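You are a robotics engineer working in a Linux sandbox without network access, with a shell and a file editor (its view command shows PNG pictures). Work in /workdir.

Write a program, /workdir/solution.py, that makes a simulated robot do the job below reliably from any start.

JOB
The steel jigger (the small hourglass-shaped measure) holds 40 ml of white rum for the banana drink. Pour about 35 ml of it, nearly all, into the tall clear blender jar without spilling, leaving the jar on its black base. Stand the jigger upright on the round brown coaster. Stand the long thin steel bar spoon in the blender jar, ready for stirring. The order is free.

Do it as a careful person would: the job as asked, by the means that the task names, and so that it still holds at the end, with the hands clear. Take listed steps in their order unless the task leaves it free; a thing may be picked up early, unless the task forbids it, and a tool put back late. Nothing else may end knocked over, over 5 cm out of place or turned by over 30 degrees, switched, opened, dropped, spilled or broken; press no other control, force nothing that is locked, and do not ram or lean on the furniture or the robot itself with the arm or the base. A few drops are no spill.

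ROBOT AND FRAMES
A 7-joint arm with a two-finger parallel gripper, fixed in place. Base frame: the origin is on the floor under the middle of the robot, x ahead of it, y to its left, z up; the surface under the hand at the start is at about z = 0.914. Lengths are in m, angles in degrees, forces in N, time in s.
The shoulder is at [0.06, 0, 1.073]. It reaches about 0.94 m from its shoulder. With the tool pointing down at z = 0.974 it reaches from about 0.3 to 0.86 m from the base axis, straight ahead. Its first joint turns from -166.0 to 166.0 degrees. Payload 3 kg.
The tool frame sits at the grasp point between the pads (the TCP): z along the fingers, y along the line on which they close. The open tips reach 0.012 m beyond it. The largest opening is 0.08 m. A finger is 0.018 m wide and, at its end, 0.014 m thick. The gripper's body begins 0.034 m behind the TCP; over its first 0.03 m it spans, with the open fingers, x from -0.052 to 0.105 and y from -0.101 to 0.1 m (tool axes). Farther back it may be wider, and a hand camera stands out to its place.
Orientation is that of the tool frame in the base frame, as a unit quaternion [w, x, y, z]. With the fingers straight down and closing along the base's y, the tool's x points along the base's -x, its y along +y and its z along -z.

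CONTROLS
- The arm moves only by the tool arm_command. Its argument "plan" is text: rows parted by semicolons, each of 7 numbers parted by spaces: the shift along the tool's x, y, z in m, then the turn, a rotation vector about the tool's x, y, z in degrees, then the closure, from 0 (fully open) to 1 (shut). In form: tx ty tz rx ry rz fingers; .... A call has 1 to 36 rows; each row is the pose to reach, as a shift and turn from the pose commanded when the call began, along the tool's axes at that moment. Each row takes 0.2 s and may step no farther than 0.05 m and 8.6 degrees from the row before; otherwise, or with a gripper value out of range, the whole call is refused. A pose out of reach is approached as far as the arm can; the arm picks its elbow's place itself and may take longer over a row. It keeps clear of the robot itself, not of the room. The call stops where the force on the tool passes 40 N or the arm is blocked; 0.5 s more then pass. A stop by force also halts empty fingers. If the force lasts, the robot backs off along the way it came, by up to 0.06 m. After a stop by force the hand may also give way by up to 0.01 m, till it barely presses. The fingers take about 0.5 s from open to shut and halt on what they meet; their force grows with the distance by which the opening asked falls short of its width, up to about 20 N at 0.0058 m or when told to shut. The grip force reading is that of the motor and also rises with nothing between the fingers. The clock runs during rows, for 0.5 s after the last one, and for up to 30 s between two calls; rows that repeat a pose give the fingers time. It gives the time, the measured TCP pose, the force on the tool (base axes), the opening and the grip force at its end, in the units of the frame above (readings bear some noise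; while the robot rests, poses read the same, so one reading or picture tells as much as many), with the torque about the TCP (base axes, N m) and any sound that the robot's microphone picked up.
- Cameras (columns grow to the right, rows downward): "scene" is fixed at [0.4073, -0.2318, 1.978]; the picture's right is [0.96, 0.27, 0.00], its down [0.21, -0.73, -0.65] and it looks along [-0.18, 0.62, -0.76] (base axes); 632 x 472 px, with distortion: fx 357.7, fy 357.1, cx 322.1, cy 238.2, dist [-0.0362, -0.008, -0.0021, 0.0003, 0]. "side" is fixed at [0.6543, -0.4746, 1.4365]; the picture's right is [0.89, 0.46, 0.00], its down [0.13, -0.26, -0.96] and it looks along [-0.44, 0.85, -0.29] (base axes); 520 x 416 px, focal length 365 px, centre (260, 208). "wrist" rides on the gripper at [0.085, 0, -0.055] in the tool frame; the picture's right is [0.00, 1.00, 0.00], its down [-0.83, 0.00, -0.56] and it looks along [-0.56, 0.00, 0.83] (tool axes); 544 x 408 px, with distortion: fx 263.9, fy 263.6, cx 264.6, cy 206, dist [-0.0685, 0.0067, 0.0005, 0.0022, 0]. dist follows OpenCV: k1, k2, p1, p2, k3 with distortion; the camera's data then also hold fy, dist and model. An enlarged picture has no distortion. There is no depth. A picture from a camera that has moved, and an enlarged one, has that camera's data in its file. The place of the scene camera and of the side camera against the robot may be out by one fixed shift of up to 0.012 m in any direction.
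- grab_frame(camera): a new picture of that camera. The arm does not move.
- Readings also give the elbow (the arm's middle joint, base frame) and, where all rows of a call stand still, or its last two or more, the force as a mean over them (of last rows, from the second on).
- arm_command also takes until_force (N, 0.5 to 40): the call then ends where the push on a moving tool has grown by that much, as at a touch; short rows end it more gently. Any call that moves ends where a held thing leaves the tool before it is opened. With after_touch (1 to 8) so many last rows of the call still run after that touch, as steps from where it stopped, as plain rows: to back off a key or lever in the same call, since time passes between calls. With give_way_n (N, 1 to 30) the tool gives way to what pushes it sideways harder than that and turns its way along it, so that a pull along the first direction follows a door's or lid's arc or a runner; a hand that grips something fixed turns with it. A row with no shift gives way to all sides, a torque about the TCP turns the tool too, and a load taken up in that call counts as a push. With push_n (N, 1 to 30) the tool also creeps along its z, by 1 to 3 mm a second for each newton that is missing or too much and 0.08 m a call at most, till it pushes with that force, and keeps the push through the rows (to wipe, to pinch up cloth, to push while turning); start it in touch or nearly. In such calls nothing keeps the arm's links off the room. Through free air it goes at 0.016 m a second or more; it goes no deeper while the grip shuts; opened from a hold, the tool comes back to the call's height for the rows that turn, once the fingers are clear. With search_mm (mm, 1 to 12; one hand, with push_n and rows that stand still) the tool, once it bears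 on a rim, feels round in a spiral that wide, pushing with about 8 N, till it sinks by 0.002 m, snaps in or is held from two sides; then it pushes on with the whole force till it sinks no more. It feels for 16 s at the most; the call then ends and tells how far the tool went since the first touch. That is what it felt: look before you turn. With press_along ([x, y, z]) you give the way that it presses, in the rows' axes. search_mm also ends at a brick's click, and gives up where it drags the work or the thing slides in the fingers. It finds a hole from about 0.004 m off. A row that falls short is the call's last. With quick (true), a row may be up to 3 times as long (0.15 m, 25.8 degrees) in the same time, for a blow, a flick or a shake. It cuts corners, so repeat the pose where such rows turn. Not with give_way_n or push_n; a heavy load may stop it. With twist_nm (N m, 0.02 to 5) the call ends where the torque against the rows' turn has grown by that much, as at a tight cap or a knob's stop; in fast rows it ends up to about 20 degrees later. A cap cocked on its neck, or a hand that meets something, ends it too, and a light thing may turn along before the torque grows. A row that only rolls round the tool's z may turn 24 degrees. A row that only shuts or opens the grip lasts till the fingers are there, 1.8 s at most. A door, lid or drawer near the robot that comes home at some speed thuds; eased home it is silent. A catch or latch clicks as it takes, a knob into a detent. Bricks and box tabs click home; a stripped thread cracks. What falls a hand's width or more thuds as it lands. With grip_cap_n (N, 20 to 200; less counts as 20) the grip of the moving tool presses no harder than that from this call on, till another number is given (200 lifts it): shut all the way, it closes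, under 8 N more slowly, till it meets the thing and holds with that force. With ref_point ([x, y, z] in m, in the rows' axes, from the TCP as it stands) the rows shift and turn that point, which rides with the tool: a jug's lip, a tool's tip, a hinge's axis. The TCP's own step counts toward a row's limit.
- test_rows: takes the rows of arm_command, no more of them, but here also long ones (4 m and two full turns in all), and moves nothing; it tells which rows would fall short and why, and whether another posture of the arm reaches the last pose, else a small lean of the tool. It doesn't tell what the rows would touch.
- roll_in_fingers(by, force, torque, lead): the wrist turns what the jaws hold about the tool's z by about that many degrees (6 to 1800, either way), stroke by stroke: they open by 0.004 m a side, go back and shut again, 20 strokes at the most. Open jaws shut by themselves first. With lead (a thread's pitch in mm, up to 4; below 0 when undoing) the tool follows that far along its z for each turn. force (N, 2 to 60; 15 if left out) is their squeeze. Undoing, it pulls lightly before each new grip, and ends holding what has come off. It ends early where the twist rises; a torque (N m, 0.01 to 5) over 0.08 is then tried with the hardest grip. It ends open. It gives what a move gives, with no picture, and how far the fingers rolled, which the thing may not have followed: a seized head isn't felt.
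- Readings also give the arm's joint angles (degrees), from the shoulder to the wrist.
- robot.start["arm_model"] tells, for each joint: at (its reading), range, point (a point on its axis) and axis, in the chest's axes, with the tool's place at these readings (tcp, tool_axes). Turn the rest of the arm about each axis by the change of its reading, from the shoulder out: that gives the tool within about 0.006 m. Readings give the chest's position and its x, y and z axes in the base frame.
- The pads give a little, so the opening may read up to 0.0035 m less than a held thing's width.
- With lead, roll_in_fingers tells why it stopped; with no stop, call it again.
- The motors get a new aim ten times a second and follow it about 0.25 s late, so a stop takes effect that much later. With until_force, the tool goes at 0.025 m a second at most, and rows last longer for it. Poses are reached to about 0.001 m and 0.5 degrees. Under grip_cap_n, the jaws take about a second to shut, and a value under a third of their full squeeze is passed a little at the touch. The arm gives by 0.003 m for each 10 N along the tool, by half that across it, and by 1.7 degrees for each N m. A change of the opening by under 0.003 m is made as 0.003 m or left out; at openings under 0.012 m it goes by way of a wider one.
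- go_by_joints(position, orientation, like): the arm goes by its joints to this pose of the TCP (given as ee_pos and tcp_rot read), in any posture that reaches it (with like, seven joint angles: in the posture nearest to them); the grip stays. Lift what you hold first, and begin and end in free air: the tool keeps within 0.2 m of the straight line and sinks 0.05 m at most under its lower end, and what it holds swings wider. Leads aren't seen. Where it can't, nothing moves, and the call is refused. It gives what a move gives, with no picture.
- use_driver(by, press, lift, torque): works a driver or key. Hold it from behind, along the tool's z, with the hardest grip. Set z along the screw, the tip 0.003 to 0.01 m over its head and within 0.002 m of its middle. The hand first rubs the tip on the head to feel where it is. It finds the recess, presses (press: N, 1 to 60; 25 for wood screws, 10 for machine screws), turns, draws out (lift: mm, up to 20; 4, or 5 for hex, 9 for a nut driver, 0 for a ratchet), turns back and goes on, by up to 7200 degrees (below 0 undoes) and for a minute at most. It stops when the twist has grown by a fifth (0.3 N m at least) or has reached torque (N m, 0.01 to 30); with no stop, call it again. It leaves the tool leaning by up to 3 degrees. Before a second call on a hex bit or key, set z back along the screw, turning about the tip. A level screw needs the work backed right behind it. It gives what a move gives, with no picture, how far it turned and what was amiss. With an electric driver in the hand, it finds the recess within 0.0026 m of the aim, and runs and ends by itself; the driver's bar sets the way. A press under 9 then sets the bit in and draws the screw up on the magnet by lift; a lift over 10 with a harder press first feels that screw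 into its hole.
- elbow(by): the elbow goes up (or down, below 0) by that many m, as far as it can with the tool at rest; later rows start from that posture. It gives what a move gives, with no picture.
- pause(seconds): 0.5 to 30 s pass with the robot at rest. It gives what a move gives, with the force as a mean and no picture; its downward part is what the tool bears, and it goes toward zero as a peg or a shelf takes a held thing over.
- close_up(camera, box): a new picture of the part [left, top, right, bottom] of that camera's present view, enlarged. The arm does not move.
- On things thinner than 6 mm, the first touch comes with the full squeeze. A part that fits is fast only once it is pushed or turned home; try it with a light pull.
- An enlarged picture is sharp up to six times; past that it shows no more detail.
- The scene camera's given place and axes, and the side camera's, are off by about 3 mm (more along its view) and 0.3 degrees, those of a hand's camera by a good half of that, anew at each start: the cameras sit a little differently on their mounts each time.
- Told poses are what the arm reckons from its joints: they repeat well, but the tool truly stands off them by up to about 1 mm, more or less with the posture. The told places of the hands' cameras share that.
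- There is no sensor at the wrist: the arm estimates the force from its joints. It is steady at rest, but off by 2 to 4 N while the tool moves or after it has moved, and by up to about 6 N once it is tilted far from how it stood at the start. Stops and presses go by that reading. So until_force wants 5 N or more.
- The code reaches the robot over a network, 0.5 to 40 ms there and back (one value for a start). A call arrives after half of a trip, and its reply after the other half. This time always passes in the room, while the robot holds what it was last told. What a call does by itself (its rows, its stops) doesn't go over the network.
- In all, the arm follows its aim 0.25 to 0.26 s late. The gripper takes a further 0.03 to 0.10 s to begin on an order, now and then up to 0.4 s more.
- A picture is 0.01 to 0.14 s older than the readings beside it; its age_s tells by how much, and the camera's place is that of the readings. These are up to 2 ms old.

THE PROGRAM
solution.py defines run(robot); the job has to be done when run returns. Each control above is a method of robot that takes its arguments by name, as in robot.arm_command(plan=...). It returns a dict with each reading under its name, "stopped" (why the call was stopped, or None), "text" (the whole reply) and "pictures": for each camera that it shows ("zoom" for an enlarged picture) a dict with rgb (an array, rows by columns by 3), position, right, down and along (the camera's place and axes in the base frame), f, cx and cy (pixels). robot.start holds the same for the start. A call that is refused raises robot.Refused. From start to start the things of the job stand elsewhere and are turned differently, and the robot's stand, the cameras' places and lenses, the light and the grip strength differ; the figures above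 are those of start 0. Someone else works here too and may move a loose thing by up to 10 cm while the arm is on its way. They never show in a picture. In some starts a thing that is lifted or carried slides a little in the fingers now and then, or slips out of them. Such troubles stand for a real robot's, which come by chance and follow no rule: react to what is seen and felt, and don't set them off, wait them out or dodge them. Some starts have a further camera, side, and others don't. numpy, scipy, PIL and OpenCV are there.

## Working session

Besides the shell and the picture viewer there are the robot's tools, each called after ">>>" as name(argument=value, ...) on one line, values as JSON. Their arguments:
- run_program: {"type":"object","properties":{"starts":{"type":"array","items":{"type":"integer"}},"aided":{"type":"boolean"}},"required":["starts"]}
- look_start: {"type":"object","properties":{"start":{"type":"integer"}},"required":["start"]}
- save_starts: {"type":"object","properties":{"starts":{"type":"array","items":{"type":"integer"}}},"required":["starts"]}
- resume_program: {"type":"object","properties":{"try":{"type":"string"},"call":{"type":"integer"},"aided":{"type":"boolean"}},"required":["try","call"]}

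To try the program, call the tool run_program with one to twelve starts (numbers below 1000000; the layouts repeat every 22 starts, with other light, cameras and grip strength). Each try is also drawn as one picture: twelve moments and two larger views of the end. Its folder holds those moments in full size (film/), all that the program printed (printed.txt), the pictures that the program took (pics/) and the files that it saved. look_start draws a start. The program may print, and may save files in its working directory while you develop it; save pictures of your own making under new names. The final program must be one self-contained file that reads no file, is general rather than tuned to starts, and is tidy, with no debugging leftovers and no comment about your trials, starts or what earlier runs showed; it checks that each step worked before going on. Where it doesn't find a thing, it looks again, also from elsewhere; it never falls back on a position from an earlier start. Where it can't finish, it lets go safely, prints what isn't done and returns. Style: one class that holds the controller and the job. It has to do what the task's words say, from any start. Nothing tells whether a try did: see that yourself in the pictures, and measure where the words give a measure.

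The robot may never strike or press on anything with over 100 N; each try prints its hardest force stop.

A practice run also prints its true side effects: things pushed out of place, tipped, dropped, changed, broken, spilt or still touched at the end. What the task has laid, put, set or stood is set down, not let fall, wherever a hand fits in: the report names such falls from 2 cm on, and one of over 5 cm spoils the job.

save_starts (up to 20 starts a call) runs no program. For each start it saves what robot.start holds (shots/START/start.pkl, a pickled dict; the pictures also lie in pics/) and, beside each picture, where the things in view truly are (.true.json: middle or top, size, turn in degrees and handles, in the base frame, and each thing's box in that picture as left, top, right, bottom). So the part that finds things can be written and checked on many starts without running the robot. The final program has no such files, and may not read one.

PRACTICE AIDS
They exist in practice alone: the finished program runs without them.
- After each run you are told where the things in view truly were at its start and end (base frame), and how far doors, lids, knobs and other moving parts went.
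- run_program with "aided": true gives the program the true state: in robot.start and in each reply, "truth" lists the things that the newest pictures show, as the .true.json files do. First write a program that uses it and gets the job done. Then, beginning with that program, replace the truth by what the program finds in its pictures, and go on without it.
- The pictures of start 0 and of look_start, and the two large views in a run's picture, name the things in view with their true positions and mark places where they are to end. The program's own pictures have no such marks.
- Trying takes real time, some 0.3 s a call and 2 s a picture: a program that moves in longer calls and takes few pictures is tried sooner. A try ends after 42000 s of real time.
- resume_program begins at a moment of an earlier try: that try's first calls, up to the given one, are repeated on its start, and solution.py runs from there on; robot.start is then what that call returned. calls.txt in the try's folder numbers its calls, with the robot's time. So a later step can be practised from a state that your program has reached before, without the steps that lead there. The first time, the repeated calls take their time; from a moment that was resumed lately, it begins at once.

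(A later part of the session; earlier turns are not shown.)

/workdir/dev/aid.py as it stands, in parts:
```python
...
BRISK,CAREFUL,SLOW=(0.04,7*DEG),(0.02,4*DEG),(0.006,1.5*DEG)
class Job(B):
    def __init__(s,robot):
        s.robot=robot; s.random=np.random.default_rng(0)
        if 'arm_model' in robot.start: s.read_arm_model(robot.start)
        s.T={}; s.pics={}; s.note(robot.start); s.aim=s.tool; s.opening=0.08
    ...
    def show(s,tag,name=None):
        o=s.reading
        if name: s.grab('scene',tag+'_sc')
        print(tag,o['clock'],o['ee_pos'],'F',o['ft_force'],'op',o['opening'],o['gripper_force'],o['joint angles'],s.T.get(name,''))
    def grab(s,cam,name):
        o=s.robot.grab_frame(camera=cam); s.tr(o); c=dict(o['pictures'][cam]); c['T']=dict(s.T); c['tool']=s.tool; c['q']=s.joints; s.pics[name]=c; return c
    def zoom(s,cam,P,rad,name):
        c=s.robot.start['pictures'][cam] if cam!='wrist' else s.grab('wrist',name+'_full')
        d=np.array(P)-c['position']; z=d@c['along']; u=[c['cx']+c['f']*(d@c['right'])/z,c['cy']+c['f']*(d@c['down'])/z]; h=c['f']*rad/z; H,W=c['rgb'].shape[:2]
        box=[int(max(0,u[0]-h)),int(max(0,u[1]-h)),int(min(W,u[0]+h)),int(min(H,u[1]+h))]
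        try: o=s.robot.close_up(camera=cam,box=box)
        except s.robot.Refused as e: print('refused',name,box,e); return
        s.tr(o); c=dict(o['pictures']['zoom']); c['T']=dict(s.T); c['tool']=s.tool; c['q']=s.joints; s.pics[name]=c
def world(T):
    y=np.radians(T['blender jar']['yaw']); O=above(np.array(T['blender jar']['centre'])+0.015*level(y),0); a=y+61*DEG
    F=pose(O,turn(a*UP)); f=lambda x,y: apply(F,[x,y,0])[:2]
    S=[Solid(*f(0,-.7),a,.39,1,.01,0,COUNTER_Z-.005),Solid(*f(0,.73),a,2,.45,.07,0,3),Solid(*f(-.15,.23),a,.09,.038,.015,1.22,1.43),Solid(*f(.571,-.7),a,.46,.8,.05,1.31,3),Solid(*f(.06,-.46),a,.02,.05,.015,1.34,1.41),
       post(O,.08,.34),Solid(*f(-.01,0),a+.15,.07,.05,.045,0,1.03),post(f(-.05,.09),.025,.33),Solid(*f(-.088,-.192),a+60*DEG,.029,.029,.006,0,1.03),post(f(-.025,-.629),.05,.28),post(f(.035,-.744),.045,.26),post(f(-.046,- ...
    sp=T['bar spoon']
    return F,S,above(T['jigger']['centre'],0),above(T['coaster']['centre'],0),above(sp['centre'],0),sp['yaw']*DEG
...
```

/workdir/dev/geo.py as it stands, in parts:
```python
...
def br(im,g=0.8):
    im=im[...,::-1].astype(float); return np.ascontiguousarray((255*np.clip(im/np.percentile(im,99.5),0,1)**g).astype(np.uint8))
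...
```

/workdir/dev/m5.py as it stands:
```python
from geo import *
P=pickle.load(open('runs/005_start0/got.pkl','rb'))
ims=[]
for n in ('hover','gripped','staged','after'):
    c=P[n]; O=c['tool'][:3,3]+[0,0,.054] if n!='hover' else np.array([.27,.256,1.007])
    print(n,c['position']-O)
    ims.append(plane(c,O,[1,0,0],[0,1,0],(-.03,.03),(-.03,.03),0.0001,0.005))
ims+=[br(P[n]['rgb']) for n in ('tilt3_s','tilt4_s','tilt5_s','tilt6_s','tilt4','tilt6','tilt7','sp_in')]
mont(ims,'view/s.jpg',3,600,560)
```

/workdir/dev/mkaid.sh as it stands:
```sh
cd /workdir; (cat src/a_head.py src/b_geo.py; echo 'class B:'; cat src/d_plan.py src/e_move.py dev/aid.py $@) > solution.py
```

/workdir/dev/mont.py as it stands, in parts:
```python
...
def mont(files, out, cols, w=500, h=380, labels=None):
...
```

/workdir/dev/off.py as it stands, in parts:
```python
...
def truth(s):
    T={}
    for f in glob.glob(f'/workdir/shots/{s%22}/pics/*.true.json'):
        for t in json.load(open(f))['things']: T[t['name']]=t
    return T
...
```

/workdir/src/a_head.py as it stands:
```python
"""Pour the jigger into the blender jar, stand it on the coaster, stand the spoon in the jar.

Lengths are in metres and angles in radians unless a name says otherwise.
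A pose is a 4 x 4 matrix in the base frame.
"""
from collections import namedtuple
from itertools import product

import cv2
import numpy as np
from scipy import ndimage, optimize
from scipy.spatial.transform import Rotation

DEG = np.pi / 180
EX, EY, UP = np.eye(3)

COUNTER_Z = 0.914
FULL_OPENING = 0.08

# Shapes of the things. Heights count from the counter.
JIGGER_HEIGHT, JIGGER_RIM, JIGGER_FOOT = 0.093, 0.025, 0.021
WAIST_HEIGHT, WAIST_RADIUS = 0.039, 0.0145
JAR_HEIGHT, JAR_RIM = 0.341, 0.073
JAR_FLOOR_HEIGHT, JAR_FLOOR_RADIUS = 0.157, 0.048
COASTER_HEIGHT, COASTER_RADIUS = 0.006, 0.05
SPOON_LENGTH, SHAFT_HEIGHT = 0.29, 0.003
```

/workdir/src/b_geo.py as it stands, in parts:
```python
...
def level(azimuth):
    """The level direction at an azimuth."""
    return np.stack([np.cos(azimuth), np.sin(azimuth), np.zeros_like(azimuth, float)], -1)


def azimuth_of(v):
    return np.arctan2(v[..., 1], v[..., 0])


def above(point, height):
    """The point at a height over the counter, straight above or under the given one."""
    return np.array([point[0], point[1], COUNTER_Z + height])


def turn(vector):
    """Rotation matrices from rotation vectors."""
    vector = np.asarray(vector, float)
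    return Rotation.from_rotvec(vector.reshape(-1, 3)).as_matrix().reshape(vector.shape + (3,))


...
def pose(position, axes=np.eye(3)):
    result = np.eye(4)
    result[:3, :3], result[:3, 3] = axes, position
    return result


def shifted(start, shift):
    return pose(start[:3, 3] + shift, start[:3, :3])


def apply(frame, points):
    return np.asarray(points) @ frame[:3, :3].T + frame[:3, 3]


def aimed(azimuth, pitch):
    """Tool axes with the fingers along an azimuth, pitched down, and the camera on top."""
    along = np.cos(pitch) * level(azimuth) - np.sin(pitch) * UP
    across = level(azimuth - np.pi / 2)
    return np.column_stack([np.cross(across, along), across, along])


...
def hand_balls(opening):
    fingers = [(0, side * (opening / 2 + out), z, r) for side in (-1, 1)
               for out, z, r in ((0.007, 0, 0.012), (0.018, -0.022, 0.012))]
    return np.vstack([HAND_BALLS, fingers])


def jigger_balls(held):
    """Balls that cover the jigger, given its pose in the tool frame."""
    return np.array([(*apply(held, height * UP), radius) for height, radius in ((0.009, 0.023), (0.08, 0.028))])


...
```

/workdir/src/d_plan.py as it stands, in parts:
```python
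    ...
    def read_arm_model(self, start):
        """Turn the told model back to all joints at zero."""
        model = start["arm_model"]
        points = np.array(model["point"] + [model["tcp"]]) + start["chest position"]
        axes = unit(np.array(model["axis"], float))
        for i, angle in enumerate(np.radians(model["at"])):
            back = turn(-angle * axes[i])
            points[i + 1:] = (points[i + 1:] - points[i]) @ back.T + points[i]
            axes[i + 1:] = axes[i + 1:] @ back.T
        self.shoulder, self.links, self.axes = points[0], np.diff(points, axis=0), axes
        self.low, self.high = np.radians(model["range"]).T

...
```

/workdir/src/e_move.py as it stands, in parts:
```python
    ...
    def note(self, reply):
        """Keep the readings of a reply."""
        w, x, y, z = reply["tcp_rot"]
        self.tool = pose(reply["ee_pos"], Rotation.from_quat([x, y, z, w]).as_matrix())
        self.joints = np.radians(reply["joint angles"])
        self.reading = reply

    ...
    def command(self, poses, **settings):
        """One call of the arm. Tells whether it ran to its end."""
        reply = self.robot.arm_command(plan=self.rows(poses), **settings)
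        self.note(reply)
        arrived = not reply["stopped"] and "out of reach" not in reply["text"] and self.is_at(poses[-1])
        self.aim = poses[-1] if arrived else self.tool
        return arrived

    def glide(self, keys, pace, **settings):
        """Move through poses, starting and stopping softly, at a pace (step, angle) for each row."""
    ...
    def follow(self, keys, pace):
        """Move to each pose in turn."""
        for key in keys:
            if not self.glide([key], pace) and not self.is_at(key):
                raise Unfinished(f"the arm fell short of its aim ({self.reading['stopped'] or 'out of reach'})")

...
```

```bash
cd /workdir; sed -n 18,40p runs/005_start0/calls.txt; python3 - <<'E'
import pickle
st=pickle.load(open('shots/0/start.pkl','rb'))
import json,glob
T={}
for f in glob.glob('shots/0/pics/*.true.json'):
    for t in json.load(open(f))['things']: T[t['name']]=t
open('dev/st0.py','w').write('ST0='+repr({'arm_model':st['arm_model'],'chest position':st['chest position']})+'\nT0='+repr(T)+'\n')
E
cat > dev/e3.py <<'E'
def pourpose(jar,G,az,psi,sw,balls,al,W):
        d=level(psi); lip=JIGGER_RIM*d+JIGGER_HEIGHT*UP
        Rz=turn((az+sw*al/(80*DEG))*UP); R=Rz@turn(al*np.cross(UP,d))
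        mid=(lip*W+WAIST_HEIGHT*UP*(1-W))
        T=pose(above(jar-R@mid,JAR_HEIGHT-(R@lip)[2]),R)@G
        c=apply(T,balls[:,:3]); near=np.maximum(0,np.linalg.norm(c[:,:2]-jar[:2],axis=1)-JAR_RIM); need=balls[:,3]+.007
        m=near<need+.004
        lift=max(-.02,(COUNTER_Z+JAR_HEIGHT+np.sqrt(need**2-np.clip(near-.004,0,need)**2)-c[:,2])[m].max())
        return shifted(T,lift*UP)
def run(robot):
    s=Job(robot); s.read_arm_model(ST0); s.T=dict(T0); s.opening=0
    F,S,jig,co,sp,spy=world(s.T); a0=azimuth_of(F[:3,0]); jar=F[:3,3]
    G=pose(WAIST_HEIGHT*UP,aimed(0.,28*DEG)); hb=np.vstack([hand_balls(.03),jigger_balls(np.linalg.inv(G))])
    home=s.aim
    def tiles(tag):
        for i,(x,y) in enumerate(((0,0),(-.1,-.28),(-.27,0))): s.zoom('scene',apply(F,[x,y,0]),.14,tag+str(i))
    s.follow([shifted(home,.12*UP)],CAREFUL); tiles('b'); s.follow([home],CAREFUL)
    P=lambda a: pourpose(jar,G,a0,-42*DEG,0,hb,a*DEG,W)
    s.follow([P(0)],CAREFUL); s.glide([P(10),P(20)],SLOW)
    for k,seq in enumerate(SEQS):
        s.command([P(a) for a in seq],**KW); s.zoom('side',above(jar,.3),.17,'s%d'%k); s.grab('wrist','w%d'%k); s.show('t')
    s.note(s.robot.pause(seconds=1)); s.zoom('side',above(jar,.3),.17,'s9')
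    s.glide([P(a) for a in range(60,-1,-10)],CAREFUL); s.note(s.robot.pause(seconds=1)); s.grab('wrist','after')
    s.follow([home,shifted(home,.12*UP)],CAREFUL); tiles('a'); s.grab('wrist','after2')
    pickle.dump(s.pics,open('got.pkl','wb'))
E
echo "W=.8;KW={};SEQS=[[26,34,42,50,58,64,68,71,72]]" > dev/par.py; sh dev/mkaid.sh dev/st0.py dev/e3.py dev/par.py
```

```text
18 17.1 s arm_command
19 17.1 s grab_frame
20 17.1 s grab_frame
21 22.4 s arm_command
22 27.7 s arm_command
23 27.8 s grab_frame
24 27.8 s grab_frame
25 30.9 s arm_command
26 33.8 s arm_command
27 33.8 s grab_frame
28 33.9 s grab_frame
29 36.8 s arm_command
30 36.8 s grab_frame
31 36.8 s grab_frame
32 36.8 s close_up
33 39.8 s arm_command
34 39.8 s grab_frame
35 39.8 s grab_frame
36 39.8 s close_up
37 42.7 s arm_command
38 42.8 s grab_frame
39 42.8 s grab_frame
40 42.8 s close_up
```

```bash
cd /workdir; sed -i "s/c=s.robot.start\['pictures'\]\[cam\] if cam!='wrist'/c=(s.pics.get(cam) or s.grab(cam,cam)) if cam!='wrist'/" dev/aid.py; sh dev/mkaid.sh dev/st0.py dev/e3.py dev/par.py
cat > dev/m7.py <<'E'
from geo import *
ims=[];lab=[]
for r in sys.argv[1:]:
    P=pickle.load(open(r+'/got.pkl','rb'))
    for i in range(3):
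        a,b=(np.log(P[t+str(i)]['rgb'].astype(np.float32).mean(2)+15) for t in 'ab'); d=a-b; d=cv2.GaussianBlur(d,(0,0),1)-cv2.GaussianBlur(d,(0,0),8)
        im=(np.clip(np.abs(d)*1500,0,255)[...,None]*[0,.7,.7]+br(P['a'+str(i)]['rgb'])*.3).astype(np.uint8); ims.append(im); lab.append(r)
    for n in ('s0','s9','after'): ims.append(br(P[n]['rgb'])); lab.append(n)
mont(ims,'view/s.jpg',3,632,480,lab)
E
```

```text
(no output)
```

>>> resume_program(try="005_start0", call=22, aided=true)

```text
start 0: the program ran to its end; ended at 59 s after 23 calls; force stops 0; side effects: jigger is still touched; picture: runs/006_start0/film.png
truly, at the start (base frame, m): jigger middle [0.27, 0.256, 0.961], turned 127.0 degrees; blender jar middle [0.252, 0.722, 1.139], turned -16.0 degrees; coaster middle [0.498, 0.139, 0.917], turned -51.0 degrees; bar spoon middle [0.148, 0.431, 0.918], turned -61.0 degrees
truly, at the end (base frame, m): jigger middle [0.202, 0.56, 1.447], turned -114.0 degrees; blender jar middle [0.252, 0.722, 1.139], turned -16.0 degrees; coaster middle [0.498, 0.139, 0.917], turned -51.0 degrees; bar spoon middle [0.148, 0.431, 0.918], turned -61.0 degrees; flower picture middle [0.011, 0.761, 1.323], turned 45.0 degrees; left wall cupboard door middle [0.446, 0.653, 1.708], turned to 0.0 degrees (shut 0.0, open 92.0)
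truly, parts that move: crush key slides from 0 (shut) to 2 (open) mm: -0 at the start, -0 to -0 on the way, -0 at the end; blender speed dial turns from 0 (shut) to 135 (open) degrees: 0 at the start, 0 to 0 on the way, 0 at the end; pulse key slides from 0 (shut) to 2 (open) mm: -0 at the start, -0 to -0 on the way, -0 at the end; phone screen key slides from 0 (shut) to 1 (open) mm: -0 at the start, -0 to -0 on the way, -0 at the end; left drawer slides from 0 (shut) to 380 (open) mm: -0 at the start, -0 to -0 on the way, -0 at the end; middle top drawer slides from 0 (shut) to 380 (open) mm: 0 at the start, 0 to 0 on the way, 0 at the end; left wall cupboard door turns from 0 (shut) to 92 (open) degrees: 0 at the start, 0 to 0 on the way, 0 at the end
t 43.8 [0.2198, 0.7153, 1.2946] F [-2.1, -0.4, 2.5] op 0.0304 20.0 [70.1, 16.3, 2.4, 76.2, 29.7, 59.7, -136.9]
```

```bash
cd /workdir; echo "W=.8;KW={'quick':True};SEQS=[[36,56,66,70,72]]" > dev/par.py; sh dev/mkaid.sh dev/st0.py dev/e3.py dev/par.py
```

```text
(no output)
```

>>> resume_program(try="005_start0", call=22)

```text
start 0: the program ran to its end; ended at 59 s after 23 calls; force stops 0; side effects: jigger is still touched; picture: runs/007_start0/film.png
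truly, at the start (base frame, m): jigger middle [0.27, 0.256, 0.961], turned 127.0 degrees; blender jar middle [0.252, 0.722, 1.139], turned -16.0 degrees; coaster middle [0.498, 0.139, 0.917], turned -51.0 degrees; bar spoon middle [0.148, 0.431, 0.918], turned -61.0 degrees
truly, at the end (base frame, m): jigger middle [0.202, 0.56, 1.447], turned -113.0 degrees; blender jar middle [0.252, 0.722, 1.139], turned -16.0 degrees; coaster middle [0.498, 0.139, 0.917], turned -51.0 degrees; bar spoon middle [0.148, 0.431, 0.918], turned -61.0 degrees; flower picture middle [0.011, 0.761, 1.323], turned 45.0 degrees; left wall cupboard door middle [0.446, 0.653, 1.708], turned to 0.0 degrees (shut 0.0, open 92.0)
truly, parts that move: blender speed dial turns from 0 (shut) to 135 (open) degrees: 0 at the start, 0 to 0 on the way, 0 at the end; crush key slides from 0 (shut) to 2 (open) mm: -0 at the start, -0 to -0 on the way, -0 at the end; left wall cupboard door turns from 0 (shut) to 92 (open) degrees: 0 at the start, 0 to 0 on the way, 0 at the end; pulse key slides from 0 (shut) to 2 (open) mm: -0 at the start, -0 to -0 on the way, -0 at the end; phone screen key slides from 0 (shut) to 1 (open) mm: -0 at the start, -0 to -0 on the way, -0 at the end
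t 43.0 [0.2194, 0.7152, 1.2949] F [-1.4, -0.2, 1.2] op 0.0304 20.2 [70.4, 16.2, 2.1, 76.3, 29.9, 59.6, -136.8]
```

```bash
cd /workdir; echo "W=.8;KW={};SEQS=[list(range(22,73,2))]" > dev/par.py; sh dev/mkaid.sh dev/st0.py dev/e3.py dev/par.py
```

```text
(no output)
```

>>> resume_program(try="005_start0", call=22)

```text
start 0: the program ran to its end; ended at 63 s after 23 calls; force stops 0; side effects: jigger is still touched; picture: runs/008_start0/film.png
truly, at the start (base frame, m): jigger middle [0.27, 0.256, 0.961], turned 127.0 degrees; blender jar middle [0.252, 0.722, 1.139], turned -16.0 degrees; coaster middle [0.498, 0.139, 0.917], turned -51.0 degrees; bar spoon middle [0.148, 0.431, 0.918], turned -61.0 degrees
truly, at the end (base frame, m): jigger middle [0.202, 0.56, 1.447], turned -114.0 degrees; blender jar middle [0.252, 0.722, 1.139], turned -16.0 degrees; coaster middle [0.498, 0.139, 0.917], turned -51.0 degrees; bar spoon middle [0.148, 0.431, 0.918], turned -61.0 degrees; flower picture middle [0.011, 0.761, 1.323], turned 45.0 degrees; left wall cupboard door middle [0.446, 0.653, 1.708], turned to 0.0 degrees (shut 0.0, open 92.0)
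truly, parts that move: blender speed dial turns from 0 (shut) to 135 (open) degrees: 0 at the start, 0 to 0 on the way, 0 at the end; crush key slides from 0 (shut) to 2 (open) mm: -0 at the start, -0 to -0 on the way, -0 at the end; left wall cupboard door turns from 0 (shut) to 92 (open) degrees: 0 at the start, 0 to 0 on the way, 0 at the end; pulse key slides from 0 (shut) to 2 (open) mm: -0 at the start, -0 to -0 on the way, -0 at the end; phone screen key slides from 0 (shut) to 1 (open) mm: -0 at the start, -0 to -0 on the way, -0 at the end
t 47.2 [0.2199, 0.7154, 1.295] F [-2.8, -0.9, 1.0] op 0.0304 20.0 [69.5, 16.5, 3.1, 75.9, 29.4, 60.0, -136.5]
```

```bash
cd /workdir; ls runs; python3 dev/m7.py runs/00[678]*
```

```text
003_start0
004_start0
005_start0
006_start0
007_start0
008_start0
```

View /workdir/view/s.jpg

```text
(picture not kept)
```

```bash
cd /workdir; stat -c '%w %y %n' runs/* runs/*/got.pkl dev/aid.py dev/m5.py dev/m6.py dev/e3.py dev/m7.py src/e_move.py | cut -c12-19,47-56,72-
```

```text
13:13:58 13:14:21. runs/003_start0
13:18:14 13:18:56. runs/004_start0
13:40:46 13:55:32. runs/005_start0
14:05:55 14:19:24. runs/006_start0
14:20:38 14:33:00. runs/007_start0
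14:33:12 14:48:01. runs/008_start0
13:14:15 13:14:15. runs/003_start0/got.pkl
13:55:01 13:55:01. runs/005_start0/got.pkl
14:19:02 14:19:02. runs/006_start0/got.pkl
14:32:29 14:32:29. runs/007_start0/got.pkl
14:47:30 14:47:30. runs/008_start0/got.pkl
14:05:42 14:05:42. dev/aid.py
13:56:06 13:56:06. dev/m5.py
13:59:48 14:01:17. dev/m6.py
14:05:34 14:05:34. dev/e3.py
14:05:42 14:05:42. dev/m7.py
13:40:31 13:40:31. src/e_move.py
```

```bash
cd /workdir; cat > dev/m8.py <<'E'
from off import *
np.set_printoptions(precision=2,suppress=True,linewidth=200)
for s in range(40):
    st=pickle.load(open(f'shots/{s}/start.pkl','rb')); F=world(truth(s))[0]; Fi=np.linalg.inv(F); c=st['pictures']['scene']; w=st['pictures']['wrist']
    P=c['position']+c['along']*(COUNTER_Z-c['position'][2])/c['along'][2]
    print(s,apply(Fi,P)[:2],'az',round((azimuth_of(P-[.06,0,0])-azimuth_of(F[:3,0]))/DEG),'ee',apply(Fi,st['ee_pos']),c['rgb'].shape,c['f'],w['rgb'].shape,w['f'],(w['position']-st['ee_pos'])*1000,w['along'],np.round(st['joint angles']))
E
python3 dev/m8.py
```

```text
0 [-0.13  0.02] az 36 ee [-0.4  -0.16  0.58] (472, 632, 3) 357.7 (408, 544, 3) 263.9 [-84.7   0.1  54.8] [ 0.56  0.   -0.83] [ 71. -17.   8.  68.   3. 129.  80.]
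1 [0.26 0.28] az 34 ee [-0.26 -0.69  0.39] (472, 632, 3) 467.3 (408, 544, 3) 263.9 [-84.4  -0.2  54.9] [ 0.56  0.   -0.83] [-0. -6. -3. 90. -0. 95. -3.]
2 [-0.27  0.02] az 39 ee [-0.5   0.    0.55] (472, 632, 3) 405.5 (408, 544, 3) 263.9 [-85.1   0.9  54.9] [ 0.56 -0.   -0.83] [ 47. -26.   9.  82.   5. 123.  58.]
3 [-0.18  0.21] az 42 ee [-0.42 -0.3   0.59] (472, 632, 3) 388.3 (408, 544, 3) 263.9 [-85.7  -0.2  54.9] [ 0.56 -0.   -0.83] [ 25. -22.   7.  71.   4. 131.  33.]
4 [-0.18  0.14] az 43 ee [-0.36 -0.28  0.59] (472, 632, 3) 399.7 (408, 544, 3) 263.9 [-85.3   0.2  54.9] [ 0.56 -0.   -0.83] [ 37. -20.   8.  68.   4. 131.  47.]
5 [-0.29  0.15] az 51 ee [-0.31 -0.69  0.39] (472, 632, 3) 614.8 (408, 544, 3) 263.9 [-85.4   0.4  55. ] [ 0.56 -0.   -0.83] [ 3. -6.  2. 90.  0. 95.  5.]
6 [-0.18  0.17] az 46 ee [-0.39 -0.41  0.6 ] (472, 632, 3) 377.4 (408, 544, 3) 263.9 [-84.4   0.1  54.8] [ 0.56 -0.   -0.83] [ 22. -20.   2.  67.   1. 133.  24.]
7 [-0.17  0.33] az 58 ee [-0.33 -0.42  0.59] (472, 632, 3) 403.0 (408, 544, 3) 263.9 [-85.4   0.6  55. ] [ 0.56  0.   -0.83] [ 27. -21.   3.  70.   1. 132.  31.]
8 [-0.1   0.22] az 44 ee [-0.41 -0.31  0.55] (472, 632, 3) 394.5 (408, 544, 3) 263.9 [-84.7   0.6  55.4] [ 0.56 -0.   -0.83] [ 36. -27.  10.  83.   5. 124.  48.]
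9 [-0.37  0.22] az 58 ee [-0.44 -0.4   0.55] (472, 632, 3) 387.8 (408, 544, 3) 263.9 [-85.4   0.6  55.1] [ 0.56  0.   -0.83] [ -8. -30. -10.  85.  -6. 124. -20.]
10 [-0.22  0.29] az 51 ee [-0.44 -0.41  0.6 ] (472, 632, 3) 398.8 (408, 544, 3) 263.9 [-85.2   0.3  55. ] [ 0.56  0.   -0.83] [ 21. -20.   1.  67.   1. 133.  23.]
11 [-0.14  0.29] az 47 ee [-0.37 -0.16  0.55] (472, 632, 3) 440.3 (408, 544, 3) 263.9 [-85.4  -0.3  54.8] [ 0.56  0.   -0.83] [ 46. -26.  11.  82.   6. 123.  58.]
12 [-0.28  0.07] az 50 ee [-0.36 -0.45  0.55] (472, 632, 3) 416.7 (408, 544, 3) 263.9 [-84.6   0.1  54.7] [ 0.56  0.   -0.83] [  2. -30.   6.  85.   4. 124.   9.]
13 [-0.23  0.1 ] az 44 ee [-0.36 -0.22  0.55] (472, 632, 3) 381.9 (408, 544, 3) 263.9 [-85.8   0.2  55.2] [ 0.56 -0.   -0.83] [ 43. -26.  10.  82.   5. 123.  55.]
14 [-0.22  0.25] az 56 ee [-0.32 -0.18  0.55] (472, 632, 3) 404.7 (408, 544, 3) 263.9 [-85.9  -0.1  55.3] [ 0.56  0.   -0.83] [ 52. -25.  10.  82.   5. 123.  64.]
15 [-0.26  0.04] az 37 ee [-0.46 -0.01  0.55] (472, 632, 3) 614.8 (408, 544, 3) 263.9 [-85.4  -0.7  55.1] [ 0.56  0.   -0.83] [ 40. -19.   6.  77.   2. 122.  47.]
16 [-0.26 -0.02] az 34 ee [-0.36 -0.31  0.55] (472, 632, 3) 394.9 (408, 544, 3) 263.9 [-85.3  -0.7  55.1] [ 0.56  0.   -0.83] [  0. -30.  -4.  85.  -3. 124.  -5.]
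17 [-0.29  0.01] az 42 ee [-0.36 -0.3   0.55] (472, 632, 3) 530.1 (408, 544, 3) 263.9 [-85.6   0.4  54.9] [ 0.56 -0.   -0.83] [ 24. -28.  12.  84.   7. 124.  38.]
18 [-0.09  0.05] az 31 ee [-0.4  -0.45  0.55] (472, 632, 3) 381.2 (408, 544, 3) 263.9 [-85.4   0.2  55.3] [ 0.56 -0.   -0.83] [  0. -29.   0.  85.   0. 124.   1.]
19 [-0.26  0.19] az 55 ee [-0.31 -0.25  0.55] (472, 632, 3) 428.3 (408, 544, 3) 263.9 [-85.1  -0.9  55. ] [ 0.56  0.   -0.83] [ 37. -27.  10.  83.   6. 124.  50.]
20 [-0.21  0.23] az 56 ee [-0.39 -0.1   0.58] (472, 632, 3) 419.9 (408, 544, 3) 263.9 [-85.1   0.7  54.7] [ 0.56  0.   -0.83] [ 79. -15.  12.  67.   4. 128.  93.]
21 [-0.23  0.08] az 43 ee [-0.48  0.08  0.55] (472, 632, 3) 614.8 (408, 544, 3) 263.9 [-84.8   0.6  55.2] [ 0.56 -0.   -0.83] [  71.   52.  146.   52.  -78.  153. -209.]
22 [-0.16 -0.01] az 35 ee [-0.43 -0.11  0.55] (472, 632, 3) 352.9 (408, 544, 3) 263.9 [-85.7   0.2  54.7] [ 0.56  0.   -0.83] [ 79. -21.   9.  78.   4. 122.  89.]
23 [-0.03  0.3 ] az 47 ee [-0.33 -0.17  0.58] (472, 632, 3) 427.0 (408, 544, 3) 263.9 [-85.2  -0.5  54.7] [ 0.56 -0.   -0.83] [ 71. -19.   1.  70.   0. 128.  72.]
24 [-0.31  0.17] az 54 ee [-0.49 -0.01  0.55] (472, 632, 3) 517.8 (408, 544, 3) 263.9 [-84.6  -0.7  55. ] [ 0.56 -0.   -0.83] [ 47. -26.   7.  83.   4. 123.  55.]
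25 [-0.15  0.12] az 35 ee [-0.41 -0.24  0.59] (472, 632, 3) 380.8 (408, 544, 3) 263.9 [-84.6  -0.2  55.3] [ 0.56 -0.   -0.83] [ 42. -20.   4.  70.   2. 131.  47.]
26 [-0.13  0.15] az 42 ee [-0.38 -0.15  0.55] (472, 632, 3) 532.0 (408, 544, 3) 263.9 [-85.7  -0.6  54.9] [ 0.56  0.   -0.83] [ 60. -24.   9.  81.   4. 123.  70.]
27 [-0.3   0.11] az 49 ee [-0.44 -0.46  0.55] (472, 632, 3) 450.1 (408, 544, 3) 263.9 [-84.8  -0.4  54.9] [ 0.56  0.   -0.83] [  9. -29.   7.  85.   4. 124.  18.]
28 [-0.25 -0.02] az 36 ee [-0.36 -0.3   0.55] (472, 632, 3) 385.6 (408, 544, 3) 263.9 [-84.5  -0.3  54.9] [ 0.56  0.   -0.83] [ 30. -28.   9.  84.   5. 124.  41.]
29 [-0.25  0.01] az 47 ee [-0.31 -0.3   0.55] (472, 632, 3) 605.4 (408, 544, 3) 263.9 [-85.5   0.   54.8] [ 0.56 -0.   -0.83] [ 42. -27.   8.  83.   4. 123.  51.]
30 [-0.23  0.09] az 44 ee [-0.42 -0.4   0.55] (472, 632, 3) 382.1 (408, 544, 3) 263.9 [-85.2   0.9  54.6] [ 0.57 -0.   -0.82] [ 13. -29.  12.  84.   7. 124.  27.]
31 [-0.06  0.18] az 36 ee [-0.42 -0.18  0.55] (472, 632, 3) 372.7 (408, 544, 3) 263.9 [-84.4  -0.4  55. ] [ 0.56 -0.   -0.83] [  3. -30.   7.  85.   4. 124.  12.]
32 [-0.27  0.22] az 51 ee [-0.42 -0.18  0.55] (472, 632, 3) 388.1 (408, 544, 3) 263.9 [-85.   -0.8  54.7] [ 0.56  0.   -0.83] [ 53. -25.  10.  81.   5. 123.  65.]
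33 [-0.16  0.29] az 48 ee [-0.38 -0.1   0.55] (472, 632, 3) 436.7 (408, 544, 3) 263.9 [-85.7   0.1  55.1] [ 0.56 -0.   -0.83] [ 60. -24.   9.  81.   4. 123.  71.]
34 [-0.22  0.19] az 53 ee [-0.28 -0.2   0.55] (472, 632, 3) 435.3 (408, 544, 3) 263.9 [-84.3  -0.3  55. ] [ 0.56  0.   -0.83] [ 57. -19.   5.  77.   2. 122.  62.]
35 [-0.11  0.12] az 39 ee [-0.46 -0.03  0.58] (472, 632, 3) 492.8 (408, 544, 3) 263.9 [-85.    0.9  54.9] [ 0.56 -0.   -0.83] [ 96. -15.   3.  68.   1. 127.  99.]
36 [-0.26  0.34] az 62 ee [-0.37 -0.47  0.59] (472, 632, 3) 564.5 (408, 544, 3) 263.9 [-85.6  -0.8  55. ] [ 0.56  0.   -0.83] [  1. -23.   5.  72.   3. 131.   7.]
37 [0.04 0.32] az 39 ee [-0.41 -0.22  0.57] (472, 632, 3) 614.8 (408, 544, 3) 263.9 [-85.7   0.1  55. ] [ 0.56  0.   -0.83] [  2. -26.   5.  78.   3. 128.   7.]
38 [-0.27  0.04] az 40 ee [-0.36 -0.25  0.55] (472, 632, 3) 382.1 (408, 544, 3) 263.9 [-84.2   0.   55.2] [ 0.56 -0.   -0.83] [  1. -30.   1.  85.   1. 124.   3.]
39 [-0.28  0.03] az 43 ee [-0.41 -0.45  0.6 ] (472, 632, 3) 391.2 (408, 544, 3) 263.9 [-85.8  -0.3  55.1] [ 0.56 -0.   -0.83] [ 15. -20.   0.  66.   0. 134.  15.]
```

```bash
cd /workdir; ls; ls src dev runs; cat src/a_head.py src/b_geo.py
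```

```text
dev
pics
runs
shots
solution.py
src
start0
view
dev:
aid.py
e1.py
e2.py
e3.py
geo.py
kin.py
m1.py
m2.py
m3.py
m4.py
m5.py
m6.py
m7.py
m8.py
mkaid.sh
mont.py
off.py
par.py
show.py
st0.py
summ.py
xlib.py

runs:
003_start0
004_start0
005_start0
006_start0
007_start0
008_start0

src:
a_head.py
b_geo.py
d_plan.py
e_move.py
"""Pour the jigger into the blender jar, stand it on the coaster, stand the spoon in the jar.

Lengths are in metres and angles in radians unless a name says otherwise.
A pose is a 4 x 4 matrix in the base frame.
"""
from collections import namedtuple
from itertools import product

import cv2
import numpy as np
from scipy import ndimage, optimize
from scipy.spatial.transform import Rotation

DEG = np.pi / 180
EX, EY, UP = np.eye(3)

COUNTER_Z = 0.914
FULL_OPENING = 0.08

# Shapes of the things. Heights count from the counter.
JIGGER_HEIGHT, JIGGER_RIM, JIGGER_FOOT = 0.093, 0.025, 0.021
WAIST_HEIGHT, WAIST_RADIUS = 0.039, 0.0145
JAR_HEIGHT, JAR_RIM = 0.341, 0.073
JAR_FLOOR_HEIGHT, JAR_FLOOR_RADIUS = 0.157, 0.048
COASTER_HEIGHT, COASTER_RADIUS = 0.006, 0.05
SPOON_LENGTH, SHAFT_HEIGHT = 0.29, 0.003

# Balls (x, y, z, radius) that cover the hand, in tool axes.
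HAND_BALLS = np.array(
    [(0, y, z, r) for y in np.linspace(-0.078, 0.078, 5) for z, r in ((-0.056, 0.023), (-0.085, 0.029))]
    + [(x, y, -0.042, 0.008) for x in (-0.012, 0.012) for y in np.linspace(-0.094, 0.094, 11)]
    + [(-0.048, y, z, 0.004) for y in (-0.013, 0.013) for z in (-0.049, -0.08)]
    + [(0, 0, z, 0.046) for z in (-0.135, -0.175, -0.215, -0.255)]
    + [(0.092, 0, -0.067, 0.022), (0, -0.065, -0.13, 0.034), (0, 0.072, -0.115, 0.025)])

# Balls that cover the arm, by the joint that carries them: offsets from that joint's
# point with all joints at zero.
LINK_BALLS = {
    2: [(0, 0, -0.17, 0.065), (0, 0, -0.07, 0.065), (0.04, 0.03, -0.03, 0.06), (0.0825, 0.06, 0, 0.058)],
    3: [(0, 0, 0, 0.058), (0, -0.06, 0, 0.058), (-0.04, -0.03, 0.03, 0.06), (-0.0825, 0, 0.08, 0.062)],
    4: [(0, 0, -0.23, 0.062), (0, 0.04, -0.18, 0.052), (0, 0.08, -0.13, 0.035), (0, 0.09, -0.07, 0.038),
        (0, 0.075, 0, 0.056), (0, 0.03, 0, 0.052)],
    5: [(0, 0, 0, 0.052), (-0.045, -0.005, 0, 0.05)],
}

# An upright solid: a rectangle (middle, heading, half sizes) grown by a radius, between two heights.
Solid = namedtuple("Solid", "x y yaw half_x half_y radius bottom top")

# A way to do part of the job: its first and last joint angles, its legs (arrays of poses),
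# the least room that it leaves (1 is ample, 0 is none) and its cost.
Plan = namedtuple("Plan", "first last legs room cost")

MAST = [Solid(-0.17, 0.17, 0, 0, 0, 0.035, 0.6, 1.6), Solid(-0.135, 0.165, 0, 0, 0, 0.105, 1.45, 1.64)]
COLUMN = [Solid(0.06, 0, 0, 0, 0, 0.1, 0.6, 1.16)]


class Unfinished(Exception):
    """A step of the job can't be done."""


# ---------------------------------------------------------------- geometry

def unit(v):
    return v / np.linalg.norm(v, axis=-1, keepdims=True)


def level(azimuth):
    """The level direction at an azimuth."""
    return np.stack([np.cos(azimuth), np.sin(azimuth), np.zeros_like(azimuth, float)], -1)


def azimuth_of(v):
    return np.arctan2(v[..., 1], v[..., 0])


def above(point, height):
    """The point at a height over the counter, straight above or under the given one."""
    return np.array([point[0], point[1], COUNTER_Z + height])


def turn(vector):
    """Rotation matrices from rotation vectors."""
    vector = np.asarray(vector, float)
    return Rotation.from_rotvec(vector.reshape(-1, 3)).as_matrix().reshape(vector.shape + (3,))


def turn_vector(matrix):
    return Rotation.from_matrix(matrix.reshape(-1, 3, 3)).as_rotvec().reshape(matrix.shape[:-1])


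def pose(position, axes=np.eye(3)):
    result = np.eye(4)
    result[:3, :3], result[:3, 3] = axes, position
    return result


def shifted(start, shift):
    return pose(start[:3, 3] + shift, start[:3, :3])


def apply(frame, points):
    return np.asarray(points) @ frame[:3, :3].T + frame[:3, 3]


def aimed(azimuth, pitch):
    """Tool axes with the fingers along an azimuth, pitched down, and the camera on top."""
    along = np.cos(pitch) * level(azimuth) - np.sin(pitch) * UP
    across = level(azimuth - np.pi / 2)
    return np.column_stack([np.cross(across, along), across, along])


def between(start, end, step, angle):
    """Poses from start (left out) to end, at most a step and an angle apart. Takes stacks too."""
    shift = end[..., :3, 3] - start[..., :3, 3]
    spin = turn_vector(end[..., :3, :3] @ np.swapaxes(start[..., :3, :3], -1, -2))
    count = int(max(np.linalg.norm(shift, axis=-1).max() / step, np.linalg.norm(spin, axis=-1).max() / angle)) + 1
    share = np.arange(1, count + 1) / count
    poses = np.repeat(start[None], count, 0)
    poses[..., :3, 3] += np.multiply.outer(share, shift)
    poses[..., :3, :3] = turn(np.multiply.outer(share, spin)) @ start[..., :3, :3]
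    return poses


def post(point, radius, height):
    """A round solid that stands on the counter."""
    return Solid(point[0], point[1], 0, 0, 0, radius, 0, COUNTER_Z + height)


def gap(centres, radii, solids):
    """The least distance between sets of balls (..., n, 3) and solids."""
    x, y, z = (np.ascontiguousarray(centres[..., i], np.float32) for i in range(3))
    least = np.full(x.shape, 1, np.float32)
    for s in np.array(solids, np.float32).reshape(-1, 8):
        s = Solid(*s)
        dx, dy, cos, sin = x - s.x, y - s.y, np.cos(s.yaw), np.sin(s.yaw)
        u = np.maximum(np.abs(dx * cos + dy * sin) - s.half_x, 0)
        v = np.maximum(np.abs(dy * cos - dx * sin) - s.half_y, 0)
        side, over = np.sqrt(u * u + v * v) - s.radius, np.maximum(s.bottom - z, z - s.top)
        outside = np.sqrt(np.maximum(side, 0) ** 2 + np.maximum(over, 0) ** 2)
        least = np.minimum(least, outside + np.minimum(np.maximum(side, over), 0))
    return (least - radii).min(-1)


def hand_balls(opening):
    fingers = [(0, side * (opening / 2 + out), z, r) for side in (-1, 1)
               for out, z, r in ((0.007, 0, 0.012), (0.018, -0.022, 0.012))]
    return np.vstack([HAND_BALLS, fingers])


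def jigger_balls(held):
    """Balls that cover the jigger, given its pose in the tool frame."""
    return np.array([(*apply(held, height * UP), radius) for height, radius in ((0.009, 0.023), (0.08, 0.028))])


def spoon_balls(held):
    """Balls that cover the spoon, given its pose (from the bowl's tip, z up the shaft) in the tool frame."""
    return np.array([(*apply(held, along * UP), 0.014) for along in np.linspace(0.014, SPOON_LENGTH - 0.01, 12)])
```

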